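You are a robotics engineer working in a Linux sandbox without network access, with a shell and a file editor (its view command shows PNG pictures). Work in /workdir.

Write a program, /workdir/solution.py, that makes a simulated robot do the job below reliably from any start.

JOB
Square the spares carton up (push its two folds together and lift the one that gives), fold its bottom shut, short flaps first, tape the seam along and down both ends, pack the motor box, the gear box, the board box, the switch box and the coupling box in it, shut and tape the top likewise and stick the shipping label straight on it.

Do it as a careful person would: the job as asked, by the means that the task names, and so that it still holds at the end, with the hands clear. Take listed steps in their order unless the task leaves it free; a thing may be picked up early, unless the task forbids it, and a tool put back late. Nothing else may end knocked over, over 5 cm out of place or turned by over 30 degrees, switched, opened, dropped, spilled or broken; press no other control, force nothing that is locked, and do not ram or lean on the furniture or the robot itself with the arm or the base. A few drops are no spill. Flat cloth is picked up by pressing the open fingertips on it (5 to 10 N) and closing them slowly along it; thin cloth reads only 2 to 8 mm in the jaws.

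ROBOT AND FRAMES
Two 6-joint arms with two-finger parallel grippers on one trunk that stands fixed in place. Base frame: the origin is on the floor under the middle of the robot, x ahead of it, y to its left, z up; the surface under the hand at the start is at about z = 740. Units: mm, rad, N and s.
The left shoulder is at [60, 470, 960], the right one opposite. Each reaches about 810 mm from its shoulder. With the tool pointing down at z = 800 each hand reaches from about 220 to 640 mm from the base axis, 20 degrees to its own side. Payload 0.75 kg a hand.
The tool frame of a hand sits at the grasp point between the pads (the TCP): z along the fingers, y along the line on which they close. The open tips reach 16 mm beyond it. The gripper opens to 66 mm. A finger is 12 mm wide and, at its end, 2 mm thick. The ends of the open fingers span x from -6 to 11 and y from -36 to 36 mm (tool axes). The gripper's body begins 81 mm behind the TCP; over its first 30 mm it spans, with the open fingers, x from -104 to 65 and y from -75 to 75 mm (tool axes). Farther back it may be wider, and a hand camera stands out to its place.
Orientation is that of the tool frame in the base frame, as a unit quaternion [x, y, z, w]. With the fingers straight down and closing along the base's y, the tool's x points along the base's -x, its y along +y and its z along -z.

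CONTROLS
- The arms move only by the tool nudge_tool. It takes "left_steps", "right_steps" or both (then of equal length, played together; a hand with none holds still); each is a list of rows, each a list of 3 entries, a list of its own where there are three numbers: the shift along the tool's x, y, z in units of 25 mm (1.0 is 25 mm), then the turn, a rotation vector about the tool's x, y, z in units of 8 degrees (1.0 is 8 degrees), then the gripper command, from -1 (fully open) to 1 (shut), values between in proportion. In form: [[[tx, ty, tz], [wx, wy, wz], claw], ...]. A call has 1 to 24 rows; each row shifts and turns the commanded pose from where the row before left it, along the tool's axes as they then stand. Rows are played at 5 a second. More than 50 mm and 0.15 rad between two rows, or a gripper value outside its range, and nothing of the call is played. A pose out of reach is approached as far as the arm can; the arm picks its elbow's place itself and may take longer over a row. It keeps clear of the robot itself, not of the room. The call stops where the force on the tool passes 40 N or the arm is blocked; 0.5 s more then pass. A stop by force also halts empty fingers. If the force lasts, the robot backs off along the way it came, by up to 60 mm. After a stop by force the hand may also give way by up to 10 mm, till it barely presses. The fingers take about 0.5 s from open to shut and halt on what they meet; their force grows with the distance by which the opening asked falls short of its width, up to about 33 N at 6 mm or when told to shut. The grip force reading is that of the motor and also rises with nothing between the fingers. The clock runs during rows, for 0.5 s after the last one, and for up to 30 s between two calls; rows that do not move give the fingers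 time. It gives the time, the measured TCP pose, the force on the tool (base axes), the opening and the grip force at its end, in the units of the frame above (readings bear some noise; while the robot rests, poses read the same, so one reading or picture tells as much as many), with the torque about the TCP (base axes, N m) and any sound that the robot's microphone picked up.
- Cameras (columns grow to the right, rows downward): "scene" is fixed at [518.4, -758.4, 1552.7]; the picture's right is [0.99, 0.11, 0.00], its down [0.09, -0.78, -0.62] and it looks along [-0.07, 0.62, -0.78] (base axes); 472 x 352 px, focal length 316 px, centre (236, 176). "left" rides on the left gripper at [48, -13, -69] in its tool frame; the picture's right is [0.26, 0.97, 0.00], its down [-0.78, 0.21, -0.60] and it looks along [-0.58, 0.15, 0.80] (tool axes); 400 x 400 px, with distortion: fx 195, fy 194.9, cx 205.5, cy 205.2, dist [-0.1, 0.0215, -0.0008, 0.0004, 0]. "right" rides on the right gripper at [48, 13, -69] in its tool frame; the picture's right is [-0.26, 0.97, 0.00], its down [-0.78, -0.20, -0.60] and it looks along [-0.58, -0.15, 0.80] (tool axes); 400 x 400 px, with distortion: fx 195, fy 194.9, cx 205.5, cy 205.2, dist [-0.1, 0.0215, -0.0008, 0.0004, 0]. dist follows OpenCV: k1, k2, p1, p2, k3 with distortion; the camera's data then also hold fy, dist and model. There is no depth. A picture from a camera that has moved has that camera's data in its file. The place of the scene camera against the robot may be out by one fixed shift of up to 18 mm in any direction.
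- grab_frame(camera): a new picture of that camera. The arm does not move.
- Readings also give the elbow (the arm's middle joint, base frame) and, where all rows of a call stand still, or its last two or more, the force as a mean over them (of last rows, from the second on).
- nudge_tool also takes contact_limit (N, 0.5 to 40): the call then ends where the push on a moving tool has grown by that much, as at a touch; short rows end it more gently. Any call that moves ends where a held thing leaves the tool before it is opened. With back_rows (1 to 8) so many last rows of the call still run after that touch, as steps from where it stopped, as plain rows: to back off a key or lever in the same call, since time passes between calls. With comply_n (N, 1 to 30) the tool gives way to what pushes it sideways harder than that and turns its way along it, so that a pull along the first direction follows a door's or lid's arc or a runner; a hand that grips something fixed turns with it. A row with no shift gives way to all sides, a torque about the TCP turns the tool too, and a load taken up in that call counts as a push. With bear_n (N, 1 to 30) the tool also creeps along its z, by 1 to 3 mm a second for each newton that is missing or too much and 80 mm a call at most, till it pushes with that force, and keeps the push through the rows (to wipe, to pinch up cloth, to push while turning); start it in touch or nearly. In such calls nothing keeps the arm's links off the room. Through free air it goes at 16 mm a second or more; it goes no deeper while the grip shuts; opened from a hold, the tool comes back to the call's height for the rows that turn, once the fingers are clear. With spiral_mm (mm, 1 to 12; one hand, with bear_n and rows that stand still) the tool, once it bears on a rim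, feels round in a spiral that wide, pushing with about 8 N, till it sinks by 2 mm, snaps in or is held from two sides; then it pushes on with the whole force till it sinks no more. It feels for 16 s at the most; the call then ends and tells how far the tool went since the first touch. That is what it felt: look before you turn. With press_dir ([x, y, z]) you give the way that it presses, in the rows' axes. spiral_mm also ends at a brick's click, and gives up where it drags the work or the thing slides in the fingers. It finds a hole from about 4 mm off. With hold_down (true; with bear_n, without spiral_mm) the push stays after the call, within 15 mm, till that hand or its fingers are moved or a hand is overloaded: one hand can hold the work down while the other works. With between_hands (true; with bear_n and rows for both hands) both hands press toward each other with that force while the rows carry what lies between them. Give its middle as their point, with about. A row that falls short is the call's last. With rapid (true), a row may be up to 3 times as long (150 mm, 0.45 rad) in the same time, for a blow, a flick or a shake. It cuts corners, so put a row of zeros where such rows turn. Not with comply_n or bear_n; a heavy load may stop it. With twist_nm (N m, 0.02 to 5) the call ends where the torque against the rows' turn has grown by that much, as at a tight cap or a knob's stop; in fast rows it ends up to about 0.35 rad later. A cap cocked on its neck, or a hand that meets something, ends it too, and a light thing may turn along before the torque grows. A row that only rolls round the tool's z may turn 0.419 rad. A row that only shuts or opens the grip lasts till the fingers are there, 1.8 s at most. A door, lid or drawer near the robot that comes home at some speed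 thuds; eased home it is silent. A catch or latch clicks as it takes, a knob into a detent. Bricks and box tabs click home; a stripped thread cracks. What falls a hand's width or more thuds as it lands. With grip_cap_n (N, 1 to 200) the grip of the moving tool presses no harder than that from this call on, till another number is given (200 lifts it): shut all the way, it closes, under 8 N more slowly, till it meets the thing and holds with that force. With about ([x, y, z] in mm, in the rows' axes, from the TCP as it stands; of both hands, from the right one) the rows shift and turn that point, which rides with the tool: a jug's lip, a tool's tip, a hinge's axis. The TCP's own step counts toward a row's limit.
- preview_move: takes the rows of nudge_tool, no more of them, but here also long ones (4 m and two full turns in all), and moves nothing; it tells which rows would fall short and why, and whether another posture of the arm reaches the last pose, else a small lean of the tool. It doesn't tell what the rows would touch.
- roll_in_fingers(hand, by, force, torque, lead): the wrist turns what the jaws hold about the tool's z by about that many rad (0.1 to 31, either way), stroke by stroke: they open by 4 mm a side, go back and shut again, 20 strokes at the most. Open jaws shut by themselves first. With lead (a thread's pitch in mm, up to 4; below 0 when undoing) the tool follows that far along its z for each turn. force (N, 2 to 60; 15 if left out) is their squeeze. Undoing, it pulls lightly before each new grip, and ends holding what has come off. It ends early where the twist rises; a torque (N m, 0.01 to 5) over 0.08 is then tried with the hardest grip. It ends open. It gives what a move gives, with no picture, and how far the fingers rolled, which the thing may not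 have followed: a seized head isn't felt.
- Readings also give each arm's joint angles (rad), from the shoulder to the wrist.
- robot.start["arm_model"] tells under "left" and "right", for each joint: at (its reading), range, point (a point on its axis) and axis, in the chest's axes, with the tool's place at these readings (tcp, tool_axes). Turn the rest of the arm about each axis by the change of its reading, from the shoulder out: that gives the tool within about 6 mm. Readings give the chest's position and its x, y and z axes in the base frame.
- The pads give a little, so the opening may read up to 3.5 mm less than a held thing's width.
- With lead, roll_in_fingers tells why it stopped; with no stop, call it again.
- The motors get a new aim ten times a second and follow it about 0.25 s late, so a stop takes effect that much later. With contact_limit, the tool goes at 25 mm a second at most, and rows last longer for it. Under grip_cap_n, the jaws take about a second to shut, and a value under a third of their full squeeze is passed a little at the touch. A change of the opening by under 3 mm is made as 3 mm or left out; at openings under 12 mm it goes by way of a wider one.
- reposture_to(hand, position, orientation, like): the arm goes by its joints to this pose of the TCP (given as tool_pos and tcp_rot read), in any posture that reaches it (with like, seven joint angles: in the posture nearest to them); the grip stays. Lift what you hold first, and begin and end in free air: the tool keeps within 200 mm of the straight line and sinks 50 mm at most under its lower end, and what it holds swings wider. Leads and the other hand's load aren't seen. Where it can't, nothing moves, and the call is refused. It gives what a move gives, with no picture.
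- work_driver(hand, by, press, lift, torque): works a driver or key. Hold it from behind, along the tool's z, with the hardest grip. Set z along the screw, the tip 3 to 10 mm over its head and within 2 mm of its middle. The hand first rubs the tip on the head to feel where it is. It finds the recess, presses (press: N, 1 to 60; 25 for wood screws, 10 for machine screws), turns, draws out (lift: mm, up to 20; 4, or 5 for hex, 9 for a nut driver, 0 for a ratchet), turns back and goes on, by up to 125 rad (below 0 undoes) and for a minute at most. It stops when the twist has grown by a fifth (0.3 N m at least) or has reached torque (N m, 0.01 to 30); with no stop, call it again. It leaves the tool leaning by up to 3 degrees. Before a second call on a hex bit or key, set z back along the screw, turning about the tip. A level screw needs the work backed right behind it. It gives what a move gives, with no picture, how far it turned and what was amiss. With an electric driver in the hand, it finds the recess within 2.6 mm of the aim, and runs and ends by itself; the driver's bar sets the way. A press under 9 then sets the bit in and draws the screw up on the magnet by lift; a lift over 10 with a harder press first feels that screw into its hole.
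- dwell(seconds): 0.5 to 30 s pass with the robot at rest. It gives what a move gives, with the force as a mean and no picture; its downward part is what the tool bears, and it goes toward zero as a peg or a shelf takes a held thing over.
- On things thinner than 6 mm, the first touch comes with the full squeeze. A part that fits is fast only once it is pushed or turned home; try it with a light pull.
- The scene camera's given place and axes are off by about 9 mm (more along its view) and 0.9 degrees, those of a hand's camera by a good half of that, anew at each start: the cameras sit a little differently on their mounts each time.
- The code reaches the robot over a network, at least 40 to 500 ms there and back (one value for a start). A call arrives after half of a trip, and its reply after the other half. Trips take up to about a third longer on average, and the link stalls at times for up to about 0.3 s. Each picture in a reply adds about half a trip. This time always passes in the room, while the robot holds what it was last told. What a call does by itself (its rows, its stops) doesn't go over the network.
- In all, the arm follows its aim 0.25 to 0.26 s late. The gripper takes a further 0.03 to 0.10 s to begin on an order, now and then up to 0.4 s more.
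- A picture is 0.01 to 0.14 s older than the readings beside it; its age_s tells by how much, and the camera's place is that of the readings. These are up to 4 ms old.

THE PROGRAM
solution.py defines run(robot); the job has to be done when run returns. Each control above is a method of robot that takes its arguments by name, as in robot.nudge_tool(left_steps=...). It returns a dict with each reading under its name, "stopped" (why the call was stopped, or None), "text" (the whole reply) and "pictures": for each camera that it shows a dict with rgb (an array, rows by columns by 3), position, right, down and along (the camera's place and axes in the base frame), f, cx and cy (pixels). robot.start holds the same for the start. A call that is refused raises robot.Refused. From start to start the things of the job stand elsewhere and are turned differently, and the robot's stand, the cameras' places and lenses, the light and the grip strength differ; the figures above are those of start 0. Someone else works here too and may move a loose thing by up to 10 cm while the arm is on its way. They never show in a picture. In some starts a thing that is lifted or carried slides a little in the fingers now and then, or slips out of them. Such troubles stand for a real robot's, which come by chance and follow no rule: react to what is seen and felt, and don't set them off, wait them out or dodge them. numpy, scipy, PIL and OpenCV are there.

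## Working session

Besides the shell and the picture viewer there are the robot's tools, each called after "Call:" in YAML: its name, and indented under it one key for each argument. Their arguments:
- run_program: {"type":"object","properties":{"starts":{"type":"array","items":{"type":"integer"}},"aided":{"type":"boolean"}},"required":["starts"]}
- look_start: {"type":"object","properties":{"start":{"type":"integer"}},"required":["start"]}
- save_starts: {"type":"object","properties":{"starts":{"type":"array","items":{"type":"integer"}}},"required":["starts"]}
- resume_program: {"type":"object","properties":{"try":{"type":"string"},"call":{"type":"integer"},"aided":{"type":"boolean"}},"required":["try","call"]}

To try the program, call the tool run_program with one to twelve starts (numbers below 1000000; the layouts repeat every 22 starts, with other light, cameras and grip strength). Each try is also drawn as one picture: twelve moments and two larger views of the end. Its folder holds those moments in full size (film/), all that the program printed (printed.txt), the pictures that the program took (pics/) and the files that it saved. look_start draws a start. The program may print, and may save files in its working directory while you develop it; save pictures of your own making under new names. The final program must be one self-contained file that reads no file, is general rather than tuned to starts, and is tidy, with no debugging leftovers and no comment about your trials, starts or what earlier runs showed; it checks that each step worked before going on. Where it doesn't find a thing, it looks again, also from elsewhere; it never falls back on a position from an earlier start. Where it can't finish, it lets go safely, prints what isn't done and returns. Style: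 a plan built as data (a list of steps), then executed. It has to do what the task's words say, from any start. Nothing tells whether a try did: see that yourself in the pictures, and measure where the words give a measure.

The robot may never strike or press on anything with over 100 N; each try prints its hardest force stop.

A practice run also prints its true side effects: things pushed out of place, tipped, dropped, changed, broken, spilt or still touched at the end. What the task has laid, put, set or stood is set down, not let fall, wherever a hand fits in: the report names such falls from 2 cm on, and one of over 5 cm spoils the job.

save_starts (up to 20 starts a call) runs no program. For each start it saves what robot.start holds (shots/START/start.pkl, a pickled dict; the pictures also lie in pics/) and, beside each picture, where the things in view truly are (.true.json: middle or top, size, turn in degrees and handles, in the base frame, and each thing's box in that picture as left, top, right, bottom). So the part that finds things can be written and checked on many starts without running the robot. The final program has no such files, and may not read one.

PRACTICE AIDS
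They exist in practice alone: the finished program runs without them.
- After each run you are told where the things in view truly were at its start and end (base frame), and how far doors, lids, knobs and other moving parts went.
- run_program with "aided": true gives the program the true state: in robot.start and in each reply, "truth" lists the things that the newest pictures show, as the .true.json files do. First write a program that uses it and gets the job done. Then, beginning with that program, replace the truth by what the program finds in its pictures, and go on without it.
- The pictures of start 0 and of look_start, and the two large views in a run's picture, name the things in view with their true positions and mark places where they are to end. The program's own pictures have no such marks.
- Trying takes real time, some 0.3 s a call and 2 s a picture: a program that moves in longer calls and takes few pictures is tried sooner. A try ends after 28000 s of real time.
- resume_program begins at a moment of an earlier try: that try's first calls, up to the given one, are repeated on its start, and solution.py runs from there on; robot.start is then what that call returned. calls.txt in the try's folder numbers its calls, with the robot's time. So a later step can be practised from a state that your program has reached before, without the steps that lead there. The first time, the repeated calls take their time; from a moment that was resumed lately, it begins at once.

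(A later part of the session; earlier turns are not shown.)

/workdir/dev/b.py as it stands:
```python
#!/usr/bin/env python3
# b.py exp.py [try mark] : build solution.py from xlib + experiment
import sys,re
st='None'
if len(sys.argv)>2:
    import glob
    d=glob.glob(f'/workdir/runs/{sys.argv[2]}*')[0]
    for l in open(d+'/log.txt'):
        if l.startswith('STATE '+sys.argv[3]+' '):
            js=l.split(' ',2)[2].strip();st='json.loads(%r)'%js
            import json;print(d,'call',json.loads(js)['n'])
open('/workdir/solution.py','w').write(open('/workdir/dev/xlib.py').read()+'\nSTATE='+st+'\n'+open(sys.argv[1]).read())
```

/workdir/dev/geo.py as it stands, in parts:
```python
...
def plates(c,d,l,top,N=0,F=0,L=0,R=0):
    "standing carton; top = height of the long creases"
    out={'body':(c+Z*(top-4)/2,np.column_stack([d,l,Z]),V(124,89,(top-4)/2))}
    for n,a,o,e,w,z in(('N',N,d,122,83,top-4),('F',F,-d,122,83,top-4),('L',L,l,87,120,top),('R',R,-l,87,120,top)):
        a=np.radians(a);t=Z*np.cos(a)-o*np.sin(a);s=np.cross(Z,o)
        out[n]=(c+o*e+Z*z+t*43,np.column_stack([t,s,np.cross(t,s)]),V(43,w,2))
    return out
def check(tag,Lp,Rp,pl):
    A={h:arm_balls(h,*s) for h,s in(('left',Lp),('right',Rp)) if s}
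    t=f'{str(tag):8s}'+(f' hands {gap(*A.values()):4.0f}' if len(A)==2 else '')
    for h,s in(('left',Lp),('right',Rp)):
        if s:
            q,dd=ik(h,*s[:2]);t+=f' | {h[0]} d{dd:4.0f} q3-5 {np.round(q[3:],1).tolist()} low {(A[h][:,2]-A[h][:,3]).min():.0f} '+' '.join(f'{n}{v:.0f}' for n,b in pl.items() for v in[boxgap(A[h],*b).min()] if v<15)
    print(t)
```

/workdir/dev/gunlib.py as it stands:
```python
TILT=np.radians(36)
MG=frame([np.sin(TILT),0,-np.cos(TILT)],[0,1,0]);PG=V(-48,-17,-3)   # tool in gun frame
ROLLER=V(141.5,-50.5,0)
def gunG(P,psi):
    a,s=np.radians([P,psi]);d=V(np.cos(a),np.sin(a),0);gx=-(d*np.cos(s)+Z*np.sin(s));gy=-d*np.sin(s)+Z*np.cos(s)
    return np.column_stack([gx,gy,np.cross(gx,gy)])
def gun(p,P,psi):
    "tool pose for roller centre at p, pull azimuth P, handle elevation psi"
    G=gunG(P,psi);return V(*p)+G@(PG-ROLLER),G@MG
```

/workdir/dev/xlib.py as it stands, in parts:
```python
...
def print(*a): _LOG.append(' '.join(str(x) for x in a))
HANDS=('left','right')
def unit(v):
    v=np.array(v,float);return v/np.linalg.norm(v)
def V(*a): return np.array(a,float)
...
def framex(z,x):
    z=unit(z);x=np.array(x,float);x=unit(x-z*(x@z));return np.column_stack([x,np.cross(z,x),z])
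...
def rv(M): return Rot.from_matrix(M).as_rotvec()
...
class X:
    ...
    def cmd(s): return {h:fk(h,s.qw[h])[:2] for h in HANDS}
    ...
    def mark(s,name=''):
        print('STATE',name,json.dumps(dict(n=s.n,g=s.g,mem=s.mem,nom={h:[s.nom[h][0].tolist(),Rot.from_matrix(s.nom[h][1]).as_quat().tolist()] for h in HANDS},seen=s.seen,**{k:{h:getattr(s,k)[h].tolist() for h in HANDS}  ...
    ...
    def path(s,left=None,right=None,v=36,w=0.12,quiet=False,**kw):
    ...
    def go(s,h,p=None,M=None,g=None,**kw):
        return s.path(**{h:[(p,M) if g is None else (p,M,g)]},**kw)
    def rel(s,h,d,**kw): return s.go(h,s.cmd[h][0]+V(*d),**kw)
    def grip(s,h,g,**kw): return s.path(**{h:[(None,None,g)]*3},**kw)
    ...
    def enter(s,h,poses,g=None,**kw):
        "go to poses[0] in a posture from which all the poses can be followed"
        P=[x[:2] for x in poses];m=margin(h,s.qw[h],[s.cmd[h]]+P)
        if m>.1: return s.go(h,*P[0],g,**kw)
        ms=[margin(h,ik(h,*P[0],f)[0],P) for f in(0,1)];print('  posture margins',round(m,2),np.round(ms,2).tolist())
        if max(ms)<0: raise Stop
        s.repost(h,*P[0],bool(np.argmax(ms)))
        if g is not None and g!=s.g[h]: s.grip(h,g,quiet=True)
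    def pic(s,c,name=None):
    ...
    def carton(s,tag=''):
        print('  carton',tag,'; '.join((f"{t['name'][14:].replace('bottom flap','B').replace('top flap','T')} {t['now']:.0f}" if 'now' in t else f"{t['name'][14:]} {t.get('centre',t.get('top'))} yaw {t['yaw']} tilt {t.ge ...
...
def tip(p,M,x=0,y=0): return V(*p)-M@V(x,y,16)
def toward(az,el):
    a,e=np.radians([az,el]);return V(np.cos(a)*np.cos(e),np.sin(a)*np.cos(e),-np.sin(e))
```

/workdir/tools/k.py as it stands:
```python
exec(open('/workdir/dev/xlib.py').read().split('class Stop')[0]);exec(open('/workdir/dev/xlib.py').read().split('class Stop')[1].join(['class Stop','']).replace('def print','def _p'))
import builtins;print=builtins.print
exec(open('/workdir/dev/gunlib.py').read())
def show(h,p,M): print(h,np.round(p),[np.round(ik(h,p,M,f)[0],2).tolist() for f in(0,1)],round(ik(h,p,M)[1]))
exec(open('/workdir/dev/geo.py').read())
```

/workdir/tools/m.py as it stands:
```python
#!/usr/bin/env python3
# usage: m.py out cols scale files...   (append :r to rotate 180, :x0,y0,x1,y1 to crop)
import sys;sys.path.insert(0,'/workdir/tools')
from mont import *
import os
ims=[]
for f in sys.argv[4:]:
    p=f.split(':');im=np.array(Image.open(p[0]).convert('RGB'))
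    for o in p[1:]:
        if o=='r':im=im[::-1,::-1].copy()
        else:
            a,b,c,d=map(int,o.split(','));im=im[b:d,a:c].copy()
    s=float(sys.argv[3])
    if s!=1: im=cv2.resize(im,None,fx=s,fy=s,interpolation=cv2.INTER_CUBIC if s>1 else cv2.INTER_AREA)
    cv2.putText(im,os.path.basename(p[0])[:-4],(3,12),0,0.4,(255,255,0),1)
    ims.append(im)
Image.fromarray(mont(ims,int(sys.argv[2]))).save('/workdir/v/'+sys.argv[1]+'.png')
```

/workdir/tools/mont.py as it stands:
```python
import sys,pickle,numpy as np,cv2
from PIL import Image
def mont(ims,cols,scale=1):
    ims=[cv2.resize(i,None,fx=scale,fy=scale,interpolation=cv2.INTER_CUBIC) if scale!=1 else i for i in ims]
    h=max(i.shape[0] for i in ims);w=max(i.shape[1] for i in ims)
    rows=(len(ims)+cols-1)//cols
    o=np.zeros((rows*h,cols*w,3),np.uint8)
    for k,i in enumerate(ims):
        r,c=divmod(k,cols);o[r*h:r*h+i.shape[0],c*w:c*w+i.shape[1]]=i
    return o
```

```bash
cd /workdir; cat > dev/e14.py <<'E'
def stand(x,c,P):
    h='left'
    x.rel(h,[0,20,30],v=10);x.rel(h,[0,10,60]);x.pic('scene','a');x.carton('free')
    t=x.seen['spares carton back bottom flap']
    o=V(*t['pivot']);u=unit(V(*t['axis']));v=V(1,0,0);v=unit(v-u*(u@v));w=np.cross(u,v)
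    K=np.column_stack([u,v,w]);a=np.radians(45)
    Mk=framex([np.sin(a),np.cos(a),0],[-1,0,0]);pk=V(-72,-68,0)
    def pose(o,K): return o+K@pk,K@Mk
    p,M=pose(o,K)
    P=np.radians(P);d=V(np.cos(P),np.sin(P),0);l=V(np.sin(P),-np.cos(P),0)
    K1=np.column_stack([-d,-Z,l]);o1=c+l*83+Z*188
    corners=np.array([[i*120,51+j*137,-85+k*87] for i in(-1,1) for j in(-1,1) for k in(-1,1)])
    st=[(p-M[:,2]*70,M),(p,M)];r=rv(K1@K.T);m0=o+K@V(0,51,-85);m1=o1+K1@V(0,51,-85)
    for f in np.linspace(0,1,9):
        Kf=Rot.from_rotvec(r*f).as_matrix()@K;of=m0+(m1-m0)*f-Kf@V(0,51,-85);of[2]=740+35-(corners@Kf.T)[:,2].min();st.append(pose(of,Kf))
    st.append(pose(o1,K1))
    x.go(h,V(330,60,930),g=-1)
    x.enter(h,st,g=-1);x.go(h,p,M,v=15);x.grip(h,1);x.mark('pinched')
    x.rel('right',[0,-40,60]);x.go('right',V(300,-420,1000))
    x.path(left=st[2:7],v=20,w=.08);x.pic('scene');x.carton('air')
    x.path(left=st[7:],v=20,w=.08);x.pic('scene','st');x.carton('stood');x.mark('stood')
def main(x):
    c=V(500,-125,742);u=V(0,-1,0);v=V(1,0,0)
    MR=x.cmd['right'][1];lo=lambda p,M:tip(p,M,2)
    def arc(a,lead=0): t=np.radians(a);return lo(c+u*(120+170*np.cos(t)-lead+6)+Z*(170*np.sin(t)-6)-v*10,MR)
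    for a in(105,115,125):
        x.go('right',arc(a,3),MR,v=10);x.pic('scene',f's{a}');x.carton(a)
    x.path(right=[(arc(a),MR) for a in(115,105,92)],v=10);x.pic('scene','s92');x.carton(92)
    stand(x,V(470,-120,740),140)
    x.grip('left',-.3);x.pic('scene','rel');x.carton('rel')
E
python3 dev/b.py dev/e14.py 023 90
```

```text
/workdir/runs/023_start1 call 21
```

Call:
resume_program:
  try: "023_start1"
  call: 21
  aided: true

```text
start 1: the program ran to its end; ended at 59 s after 23 calls; force stops 0; side effects: none; picture: runs/038_start1/film.png
truly, at the start (base frame, mm): motor box middle [375.0, 85.0, 763.0], turned -87.0 degrees; spares carton inside top [445.0, -125.0, 828.0], turned -90.0 degrees; gear box middle [424.0, 287.0, 756.0], turned 179.0 degrees; board box middle [484.0, 161.0, 751.0], turned 162.0 degrees; switch box middle [553.0, 245.0, 753.0], turned -156.0 degrees; coupling box middle [508.0, 78.0, 755.0], turned 30.0 degrees; shipping label middle [645.0, 175.0, 815.0], turned -90.0 degrees; spares carton left bottom flap middle [400.0, -90.0, 749.0], turned to 0.0 degrees (shut 90.0, open 0.0); spares carton front bottom flap middle [396.0, -125.0, 742.0], turned to 0.0 degrees (shut 90.0, open 0.0); spares carton left wall middle [490.0, -90.0, 749.0], turned to 2.0 degrees (shut 90.0, open 0.0); spares carton back bottom flap middle [396.0, -295.0, 752.0], turned to 0.0 degrees (shut 90.0, open 0.0); spares carton right bottom flap middle [400.0, -330.0, 745.0], turned to -0.0 degrees (shut 90.0, open 0.0); spares carton back wall middle [490.0, -295.0, 752.0], turned to 178.0 degrees (shut 90.0, open 0.0); spares carton left top flap middle [580.0, -90.0, 749.0], turned to 0.0 degrees (shut 90.0, open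 0.0); spares carton front top flap middle [584.0, -125.0, 742.0], turned to 0.0 degrees (shut 90.0, open 0.0); spares carton right wall middle [490.0, -330.0, 745.0], turned to 2.0 degrees (shut 90.0, open 0.0)
truly, at the end (base frame, mm): spares carton middle [387.0, -156.0, 876.0], turned -39.0 degrees; coupling box middle [511.0, 82.0, 755.0], turned 20.0 degrees; shipping label middle [645.0, 175.0, 815.0], turned -90.0 degrees; spares carton back bottom flap middle [522.0, -46.0, 970.0], turned to -0.0 degrees (shut 90.0, open 0.0); spares carton left bottom flap middle [361.0, -24.0, 966.0], turned to 1.3 degrees (shut 90.0, open 0.0); spares carton back wall middle [522.0, -46.0, 876.0], turned to 101.8 degrees (shut 90.0, open 0.0); spares carton left wall middle [361.0, -23.0, 876.0], turned to 78.2 degrees (shut 90.0, open 0.0); spares carton front bottom flap middle [387.0, -156.0, 970.0], turned to 0.5 degrees (shut 90.0, open 0.0); spares carton right bottom flap middle [548.0, -179.0, 966.0], turned to 0.0 degrees (shut 90.0, open 0.0); spares carton back top flap middle [522.0, -46.0, 783.0], turned to 0.1 degrees (shut 90.0, open 0.0); spares carton right wall middle [548.0, -179.0, 876.0], turned to 78.2 degrees (shut 90.0, open 0.0); spares carton left top flap middle [361.0, -23.0, 787.0], turned to 0.0 degrees (shut 90.0, open 0.0); spares carton front top flap middle [388.0, -155.0, 783.0], turned to 1.5 degrees (shut 90.0, open 0.0); spares carton right top flap middle [548.0, -179.0, 787.0], turned to -0.0 degrees (shut 90.0, open 0.0); label feeder middle [671.0, 175.0, 777.0], turned -90.0 degrees; red tape gun middle [524.0, -546.0, 769.0], turned 10.0 degrees
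truly, parts that move: spares carton left bottom flap turns from 90 (shut) to 0 (open) degrees: 0 at the start, 0 to 1.5 on the way, 1.3 at the end; spares carton front bottom flap turns from 90 (shut) to 0 (open) degrees: 0 at the start, 0 to 0.5 on the way, 0.5 at the end; spares carton left wall turns from 90 (shut) to 0 (open) degrees: 2 at the start, 2 to 135 on the way, 78.2 at the end; spares carton back bottom flap turns from 90 (shut) to 0 (open) degrees: 0 at the start, -1.2 to 0.2 on the way, -0 at the end; spares carton right bottom flap turns from 90 (shut) to 0 (open) degrees: -0 at the start, -0 to -0 on the way, 0 at the end; spares carton back wall turns from 90 (shut) to 0 (open) degrees: 178 at the start, 45 to 178 on the way, 101.8 at the end; spares carton left top flap turns from 90 (shut) to 0 (open) degrees: 0 at the start, 0 to 0 on the way, 0 at the end; spares carton front top flap turns from 90 (shut) to 0 (open) degrees: 0 at the start, 0 to 1.7 on the way, 1.5 at the end
```

```bash
cd /workdir; dev/p 038 200
```

```text
/workdir/runs/038_start1
#22 r at [ 498.  -213.5  918.2] e [  6.  -10.6   2. ] r [-0.6  0.1 -0.9] F [ -9.  -10.1   2.6] g 0.0 
  carton 105  [505.0, -134.0, 750.0] yaw -91.0 tilt 4; back wall 70; left wall 110; right wall 110
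#24 r at [ 500.3 -189.3  904.6] e [  8.3 -14.3  -1.4] r [-1.   0.4 -1.2] F [-11.9 -14.2  -0.9] g 0.0 
  carton 115  [506.0, -167.0, 760.0] yaw -91.0 tilt 7; back wall 48; left wall 132; right wall 132
#26 r at [ 510.4 -182.9  898.9] e [ 18.4 -33.5   7.7] r [-1.7  0.  -2.9] F [-14.7 -22.8   8.2] g 0.0 
  carton 125  [512.0, -165.0, 759.0] yaw -89.0 tilt 8; back wall 45; left wall 135; right wall 135
#28 r at [ 490.8 -237.4  927.4] e [-1.2  6.6  5.5] r [ 0.4 -0.2  0.8] F [8.4 8.5 4.2] g 0.0 
  carton 92  [501.0, -154.0, 742.0] yaw -93.0 tilt 0; back wall 76; left wall 104; right wall 104
#30 l at [487.6  28.8 777.2] e [-1.8 -0.5 -2. ] r [ 0.4 -0.1 -0.7] F [10.7 -8.1 -7.4] g 0.0 
#31 l at [488.   38.5 836.3] e [-1.4 -0.8 -3. ] r [ 0.4  0.4 -0.1] F [10.8 -7.7 -5.9] g 0.0 
  carton free  [501.0, -154.0, 742.0] yaw -93.0 tilt 0; back wall 77; left wall 103; right wall 103
#33 l at [331.1  59.4 929.5] e [ 1.1 -0.6 -0.5] r [ 0.1  0.2 -0.4] F [ 7.1 -6.  -3.3] g 66.0 
  posture margins -0.45 [0.2, 0.14]
#34 l at [346.   15.2 915.4] e [ 4.3 -0.   4.4] r [-0.4 -0.1  0.5] F [ 1.8 -2.3  4.4] g 66.0 
#35 l at [384.5 -37.5 905.8] e [-4.2 -0.8 -5.2] r [ 0.9  0.3 -0.3] F [-5.5  7.4  3.9] g 66.0 
#36 l at [386.2 -37.2 903.7] e [-2.4 -0.5 -7.3] r [ 1.2  0.3 -0.2] F [-5.3  6.5  2.8] g 2.5 
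#37 r at [ 496.  -282.5  982.9] e [4.  1.4 1.1] r [-0.  -0.2  0.2] F [ 0.3  1.1 -5.2] g 0.0 
#38 r at [ 301.7 -419.   998.5] e [ 1.7  1.  -1.5] r [-0.2  0.5  0.3] F [5.7 3.4 1.7] g 0.0 
#39 l at [ 423.   -37.7 1075.1] e [-2.  -0.3 -6.1] r [ 0.9  0.1 -0.1] F [-1.6  3.1 -6.7] g 2.5 
  carton air  [426.0, -124.0, 884.0] yaw -65.0 tilt 46; back wall 97; left wall 83; right wall 83
#41 l at [471.9  -7.9 998.2] e [3.7 2.2 2.2] r [-0.1 -0.1  0.6] F [ 2.9 -2.6  8.6] g 2.5 
  carton stood  [391.0, -160.0, 880.0] yaw -39.0 tilt 90; back wall 102; front T 2; left wall 78; right wall 78
#43 l at [470.9  -5.8 989.4] e [ 2.7  4.3 -6.6] r [0.8 0.3 0.6] F [ 1.8 -1.9  3.9] g 42.5 
  carton rel  [387.0, -156.0, 876.0] yaw -39.0 tilt 90; back wall 102; left wall 78; right wall 78
```

```bash
cd /workdir
cat > dev/cl.py <<'E'
class Box:
    def __init__(s,x,top=188):
        T=x.seen;a,b=(V(*T['spares carton '+n+' bottom flap']['pivot']) for n in('left','right'))
        s.c=(a+b)/2;s.c[2]=740;s.d=unit((a-b)*V(1,1,0));s.l=np.cross(s.d,Z);s.top=top;s.P=np.degrees(np.arctan2(s.d[1],s.d[0]))
        print('  box',s.c,round(s.P,1))
    def at(s,a,b,z): return s.c+s.d*a+s.l*b+Z*z
    def hand(s,a,b,z,zd,zl,xdir,g,fin=0):
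        ax=-unit(Z+s.d*np.tan(np.radians(zd))+s.l*np.tan(np.radians(zl)));M=framex(ax,xdir)
        y=fin*np.sign(M[:,1]@s.d)*(16.5*(1-g)+2)
        return tip(s.at(a,b,z),M,0,y),M,g
    def side(s,a,b,z,az,el,g,sg=1,fin=0):
        M=framex(toward(s.P+az+180,el),Z*sg);y=fin*np.sign(M[:,1]@s.l)*(16.5*(1-g)+2)
        return tip(s.at(a,b,z),M,0,y),M,g
    def arc(s,a,r): a=np.radians(a);return 120-r*np.sin(a)+5*np.cos(a),s.top-4+r*np.cos(a)+5*np.sin(a)
    def larc(s,a,r): a=np.radians(a);return 85-r*np.sin(a)+5*np.cos(a),s.top+r*np.cos(a)+5*np.sin(a)
E
cat dev/cl.py > dev/e15.py; cat >> dev/e15.py <<'E'
def main(x):
    x.grip('left',-1,quiet=True);x.rel('left',-x.cmd['left'][1][:,2]*70);x.pic('scene');B=Box(x);d,l=B.d,B.l
    def both(a,tr,r=66):
        u,z=B.arc(a,r);return B.hand(u,-10,z,50,0,-l,1),B.hand(-u,5,z,0,tr,-l,-1,1)
    st=[both(-25,-30),both(0,-30),both(20,-28),both(40,-22),both(60,-12),both(75,-6),both(90,-4)]
    for k,h in enumerate(HANDS):
        S=[s[k] for s in st];p,M,g=S[0];x.enter(h,[(p+Z*80,M)]+S,g=g);x.go(h,p,M)
    for i,s in enumerate(st[1:]):
        x.path(left=[s[0]],right=[s[1]],v=8);x.pic('scene',f's{i}');x.carton(i)
    x.mark('short')
E
python3 dev/b.py dev/e15.py 038 end
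```

```text
/workdir/runs/038_start1 call 44
```

Call:
resume_program:
  try: "038_start1"
  call: 44
  aided: true

```text
start 1: the program ran to its end; ended at 80 s after 19 calls; force stops 0; side effects: sc carton left bottom is still touched; sc carton back bottom is still touched; sc carton right bottom is still touched; picture: runs/039_start1/film.png
truly, at the start (base frame, mm): motor box middle [375.0, 85.0, 763.0], turned -87.0 degrees; spares carton inside top [445.0, -125.0, 828.0], turned -90.0 degrees; gear box middle [424.0, 287.0, 756.0], turned 179.0 degrees; board box middle [484.0, 161.0, 751.0], turned 162.0 degrees; switch box middle [553.0, 245.0, 753.0], turned -156.0 degrees; coupling box middle [508.0, 78.0, 755.0], turned 30.0 degrees; shipping label middle [645.0, 175.0, 815.0], turned -90.0 degrees; spares carton left bottom flap middle [400.0, -90.0, 749.0], turned to 0.0 degrees (shut 90.0, open 0.0); spares carton front bottom flap middle [396.0, -125.0, 742.0], turned to 0.0 degrees (shut 90.0, open 0.0); spares carton left wall middle [490.0, -90.0, 749.0], turned to 2.0 degrees (shut 90.0, open 0.0); spares carton back bottom flap middle [396.0, -295.0, 752.0], turned to 0.0 degrees (shut 90.0, open 0.0); spares carton right bottom flap middle [400.0, -330.0, 745.0], turned to -0.0 degrees (shut 90.0, open 0.0); spares carton back wall middle [490.0, -295.0, 752.0], turned to 178.0 degrees (shut 90.0, open 0.0); spares carton left top flap middle [580.0, -90.0, 749.0], turned to 0.0 degrees (shut 90.0, open 0.0); spares carton front top flap middle [584.0, -125.0, 742.0], turned to 0.0 degrees (shut 90.0, open 0.0); spares carton right wall middle [490.0, -330.0, 745.0], turned to 2.0 degrees (shut 90.0, open 0.0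)
truly, at the end (base frame, mm): spares carton middle [332.0, -109.0, 876.0], turned -7.0 degrees; coupling box middle [511.0, 82.0, 755.0], turned 20.0 degrees; shipping label middle [645.0, 175.0, 815.0], turned -90.0 degrees; spares carton right bottom flap middle [537.0, -113.0, 965.0], turned to 11.0 degrees (shut 90.0, open 0.0); spares carton front bottom flap middle [332.0, -110.0, 970.0], turned to -6.5 degrees (shut 90.0, open 0.0); spares carton back bottom flap middle [504.0, -96.0, 968.0], turned to -12.0 degrees (shut 90.0, open 0.0); spares carton right wall middle [536.0, -125.0, 876.0], turned to 5.5 degrees (shut 90.0, open 0.0); spares carton left bottom flap middle [298.0, -95.0, 966.0], turned to 6.7 degrees (shut 90.0, open 0.0); spares carton back wall middle [502.0, -109.0, 875.0], turned to 174.5 degrees (shut 90.0, open 0.0); spares carton left wall middle [298.0, -93.0, 876.0], turned to 5.5 degrees (shut 90.0, open 0.0); spares carton right top flap middle [536.0, -128.0, 786.0], turned to -0.0 degrees (shut 90.0, open 0.0); spares carton back top flap middle [503.0, -104.0, 782.0], turned to -11.9 degrees (shut 90.0, open 0.0); spares carton front top flap middle [331.0, -114.0, 783.0], turned to -1.5 degrees (shut 90.0, open 0.0); spares carton left top flap middle [297.0, -97.0, 786.0], turned to -0.3 degrees (shut 90.0, open 0.0); leaflet middle [899.0, -210.0, 873.0], turned -90.0 degrees; label feeder middle [671.0, 175.0, 777.0], turned -90.0 degrees
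truly, parts that move: spares carton left bottom flap turns from 90 (shut) to 0 (open) degrees: 0 at the start, 0 to 10.1 on the way, 6.7 at the end; spares carton front bottom flap turns from 90 (shut) to 0 (open) degrees: 0 at the start, -6.5 to 0.5 on the way, -6.5 at the end; spares carton left wall turns from 90 (shut) to 0 (open) degrees: 2 at the start, 2 to 135 on the way, 5.5 at the end; spares carton back bottom flap turns from 90 (shut) to 0 (open) degrees: 0 at the start, -12.4 to 0.4 on the way, -12 at the end; spares carton right bottom flap turns from 90 (shut) to 0 (open) degrees: -0 at the start, -0 to 14.1 on the way, 11 at the end; spares carton back wall turns from 90 (shut) to 0 (open) degrees: 178 at the start, 45 to 178 on the way, 174.5 at the end; spares carton left top flap turns from 90 (shut) to 0 (open) degrees: 0 at the start, -0.3 to 0 on the way, -0.3 at the end; spares carton front top flap turns from 90 (shut) to 0 (open) degrees: 0 at the start, -1.5 to 2.1 on the way, -1.5 at the end
```

```bash
cd /workdir; dev/p 039 200; r=runs/039_start1; python3 tools/m.py a 3 1.5 $r/s{0,1,2,3,4,5}.png:80,20,380,290
```

```text
/workdir/runs/039_start1
#46 l at [ 430.8   23.2 1042.3] e [ 0.5  1.5 -3.2] r [0.6 0.4 0.1] F [ 10.  -10.6   1.7] g 66.0 
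  box [450.5 -99.  740. ] 140.8
#48 l at [ 315.8   -2.  1067.4] e [-0.7  0.8 -4.6] r [ 0.7  0.3 -0.2] F [ 4.7 -8.6  0.7] g 0.0 
#49 l at [315.8  -1.2 987.8] e [-0.8  1.5 -4.2] r [0.5 0.6 0.2] F [ 2.5 -1.5  3.7] g 0.0 
#50 r at [ 593.8 -217.7 1073.4] e [-0.1  2.  -2.2] r [-0.2  0.4  0.6] F [-15.   -5.3  -6. ] g 66.0 
#51 r at [ 594.1 -218.8  992.5] e [ 0.2  0.9 -3. ] r [-0.1  0.6  0.2] F [11.3  4.9  1.4] g 66.0 
#52 l at [336.7 -20.1 994.6] e [-1.1 -0.1 -5.7] r [0.6 0.5 0. ] F [-4.6 11.1 -2.2] g 0.0 
#52 r at [ 576.5 -205.8 1001.8] e [ 3.9 -3.4 -2. ] r [-0.4  0.4 -0.1] F [16.5  4.7  0.8] g 65.9 
  carton 0  [386.0, -156.0, 876.0] yaw -39.0 tilt 90; back wall 100; front T 2; left B 2; left wall 80; right B 3; right wall 80
#54 l at [353.3 -33.6 993.1] e [-2.2  0.9 -4.9] r [ 0.8  0.6 -0.2] F [-7.6 14.4 -1.9] g 0.0 
#54 r at [ 565.  -202.1 1001. ] e [  9.8 -14.6  -0.8] r [-0.5 -0.  -1.5] F [14.8  2.2  0.7] g 65.5 
  carton 1  [376.0, -169.0, 876.0] yaw -32.0 tilt 89; back B -2; back wall 109; front T 2; left B 9; left wall 71; right B 12; right wall 71
#56 l at [366.1 -50.  983.7] e [-5.4 -2.4 -4.4] r [ 0.6  0.6 -0.6] F [-8.3 13.   1.4] g 0.0 
#56 r at [ 553.5 -187.3  999.2] e [ 13.4 -14.    6.6] r [ 0.2 -1.1 -1.9] F [-6.5 -8.8 -1. ] g 65.3 
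  carton 2  [350.0, -189.0, 876.0] yaw -15.0 tilt 90; back B -8; back wall 129; front B -5; front T 2; left B 10; left wall 51; right B 14; right wall 51
#58 l at [370.8 -65.3 974.6] e [-13.3  -7.6   2.9] r [-0.2  0.1 -1.6] F [-9.9 12.9  3.7] g 0.0 
#58 r at [ 537.7 -169.   980.6] e [ 8.3 -7.9  3.7] r [ 0.2 -0.6 -0.9] F [-10.6  -9.7  -1.4] g 65.7 
  carton 3  [328.0, -136.0, 877.0] yaw -10.0 tilt 90; back B -12; back wall 157; front B -5; left B 6; left wall 23; right B 13; right wall 23
#60 l at [376.1 -76.4 974.1] e [-14.  -13.7  17.9] r [-2.  -1.1 -2. ] F [-10.7  11.4   8.6] g 0.0 
#60 r at [ 534.1 -164.4  970.3] e [ 9.7 -9.5  8.5] r [ 0.5 -1.  -1.1] F [-11.1 -10.9   2.9] g 65.6 
  carton 4  [331.0, -120.0, 876.0] yaw -8.0 tilt 90; back B -12; back T -4; back wall 167; front B -6; left B 6; left wall 13; right B 13; right wall 13
#62 l at [377.3 -82.3 971.4] e [-15.5 -17.4  32.2] r [-3.5 -1.8 -2.5] F [-8.9  6.8 17.8] g 0.0 
#62 r at [ 532.5 -162.7  949.8] e [ 10.6 -10.5   4.8] r [-0.1 -0.7 -1.1] F [-6.5 -8.1  2.6] g 65.7 
  carton 5  [332.0, -109.0, 876.0] yaw -7.0 tilt 92; back B -12; back T -12; back wall 174; front B -6; left B 7; left wall 6; right B 11; right wall 6
```

View /workdir/v/a.png

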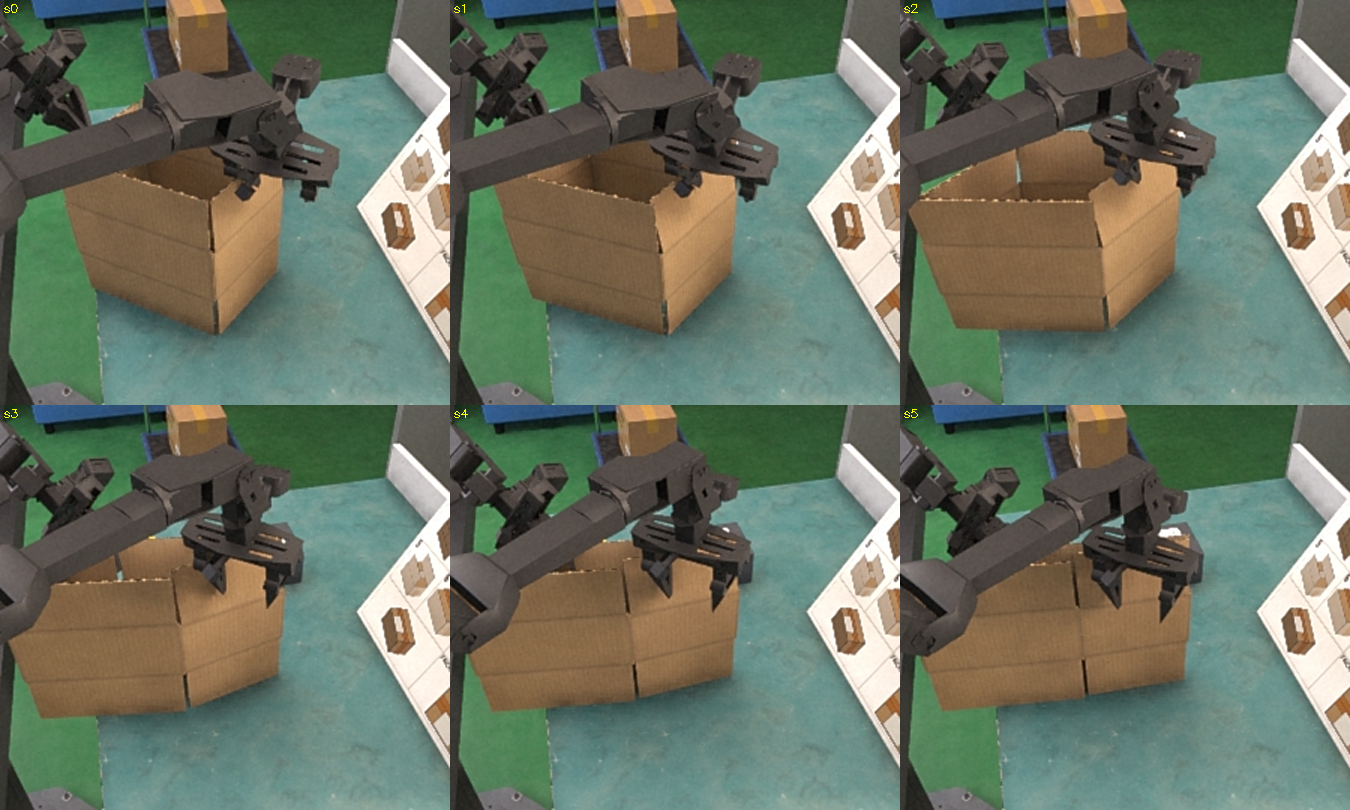

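```bash
cd /workdir
python3 - <<'E'
s=open('dev/e14.py').read()
a=s.index("    x.go(h,V(330,60,930),g=-1)");b=s.index("def main")
open('dev/stand.py','w').write(s[:b])
E
cat dev/cl.py > dev/e15.py; cat >> dev/e15.py <<'E'
def main(x):
    h='left';t=x.seen['spares carton back bottom flap'];c=V(465,-135,740)
    o=V(*t['pivot']);u=unit(V(*t['axis']));v=V(1,0,0);v=unit(v-u*(u@v));w=np.cross(u,v)
    K=np.column_stack([u,v,w]);a=np.radians(45)
    Mk=framex([np.sin(a),np.cos(a),0],[-1,0,0]);pk=V(-72,-68,0)
    def pose(o,K): return o+K@pk,K@Mk
    P=np.radians(125);d=V(np.cos(P),np.sin(P),0);l=V(np.sin(P),-np.cos(P),0)
    K1=np.column_stack([-d,-Z,l]);o1=c+l*83+Z*186-d*15
    corners=np.array([[i*120,51+j*137,-85+k*87] for i in(-1,1) for j in(-1,1) for k in(-1,1)])
    st=[];r=rv(K1@K.T);m0=o+K@V(0,51,-85);m1=o1+K1@V(0,51,-85)
    for f in np.linspace(0,1,9):
        Kf=Rot.from_rotvec(r*f).as_matrix()@K;of=m0+(m1-m0)*f-Kf@V(0,51,-85);of[2]=740+35-(corners@Kf.T)[:,2].min();st.append(pose(of,Kf))
    st.append(pose(o1,K1))
    x.rel('right',[0,-40,60]);x.go('right',V(400,-420,1050))
    x.path(left=st,v=20,w=.08)
    x.grip('left',-1,quiet=True);x.rel('left',-x.cmd['left'][1][:,2]*70);x.pic('scene');x.carton();x.mark('stood');B=Box(x);d,l=B.d,B.l
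    def both(a,r=66):
        u,z=B.arc(a,r);return B.hand(u,0,z,55,0,Z,-1),B.hand(-u,0,z,-12,0,d,-1)
    st=[both(-25),both(0),both(20),both(40),both(60),both(75),both(90),both(105)]
    for k,h in enumerate(HANDS):
        S=[s[k] for s in st];p,M,g=S[0];x.enter(h,[(p+Z*60,M)]+S,g=g);x.go(h,p,M)
    for i,s in enumerate(st[1:]):
        x.path(left=[s[0]],right=[s[1]],v=8);x.pic('scene',f's{i}');x.carton(i)
        if i==5: x.mark('short')
E
cat > /tmp/t.py <<'E'
exec(open('tools/k.py').read());exec(open('dev/cl.py').read())
B=Box.__new__(Box);B.P=125;P=np.radians(B.P);B.c=V(465,-135,740);B.d=d=V(np.cos(P),np.sin(P),0);B.l=l=np.cross(d,Z);B.top=188
for sg in(1,-1):
  for a in(-25,0,40,75,90,105):
    u,z=B.arc(a,66);check(a,B.hand(u,0,z,55,0,Z*sg,-1),B.hand(-u,0,z,-12,0,d*sg,-1),plates(B.c,d,l,188,max(a,0),max(a,0)))
E
python3 /tmp/t.py;python3 dev/b.py dev/e15.py 038 pinched
```

```text
-25      hands  274 | l d 425 q3-5 [0.2, 0.2, 2.9] low 958  | r d 594 q3-5 [0.2, 1.8, 1.3] low 959 
0        hands  223 | l d 453 q3-5 [0.1, 0.2, 3.0] low 966 N-3 | r d 591 q3-5 [0.2, 1.8, 1.4] low 961 F-3
40       hands  146 | l d 491 q3-5 [0.1, 0.3, 3.0] low 954 N2 | r d 578 q3-5 [0.2, 1.7, 1.4] low 964 F-3
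75       hands  102 | l d 506 q3-5 [0.1, 0.2, 3.0] low 922 N-1 | r d 563 q3-5 [0.2, 1.6, 1.5] low 945 F3
90       hands   95 | l d 506 q3-5 [0.1, 0.2, 3.0] low 905 body1 N-1 L13 R13 | r d 557 q3-5 [0.2, 1.5, 1.4] low 929 body5 F3 L14 R14
105      hands   97 | l d 502 q3-5 [0.2, 0.2, 3.0] low 888 body-17 N-2 L14 R14 | r d 552 q3-5 [0.2, 1.5, 1.4] low 911 body-13 F2 L7 R7
-25      hands  250 | l d 425 q3-5 [0.2, 0.2, -0.2] low 976  | r d 594 q3-5 [0.2, 1.8, -1.8] low 959 
0        hands  195 | l d 453 q3-5 [0.1, 0.2, -0.1] low 977 N-2 | r d 591 q3-5 [0.2, 1.8, -1.8] low 961 F-5
40       hands  108 | l d 491 q3-5 [0.1, 0.3, -0.1] low 972 N1 | r d 578 q3-5 [0.2, 1.7, -1.7] low 964 F-1
75       hands   60 | l d 506 q3-5 [0.1, 0.2, -0.1] low 940 N-2 | r d 563 q3-5 [0.2, 1.6, -1.7] low 945 F3
90       hands   53 | l d 506 q3-5 [0.1, 0.2, -0.1] low 923 body-1 N-3 L13 R13 | r d 557 q3-5 [0.2, 1.5, -1.7] low 928 body4 F2 L14 R14
105      hands   55 | l d 502 q3-5 [0.2, 0.2, -0.2] low 906 body-18 N-4 L14 R14 | r d 552 q3-5 [0.2, 1.5, -1.7] low 911 body-13 F1 L7 R7
/workdir/runs/038_start1 call 36
```

```bash
cd /workdir; ls; ls dev tools; ls runs | tail -5
```

```text
dev
pics
runs
shots
solution.py
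start0
tools
v
dev:
b.py
cl.py
e1.py
e10.py
e11.py
e12.py
e13.py
e14.py
e15.py
e2.py
e3.py
e4.py
e5.py
e6.py
e7.py
e8.py
e9.py
geo.py
gunlib.py
p
stand.py
xlib.py

tools:
cam.py
jerr.py
jerr2.py
jfit.py
k.py
kfit.py
m.py
mont.py
plot.py
pnp.py
top.py
truth.py
035_start1
036_start1
037_start1
038_start1
039_start1
```

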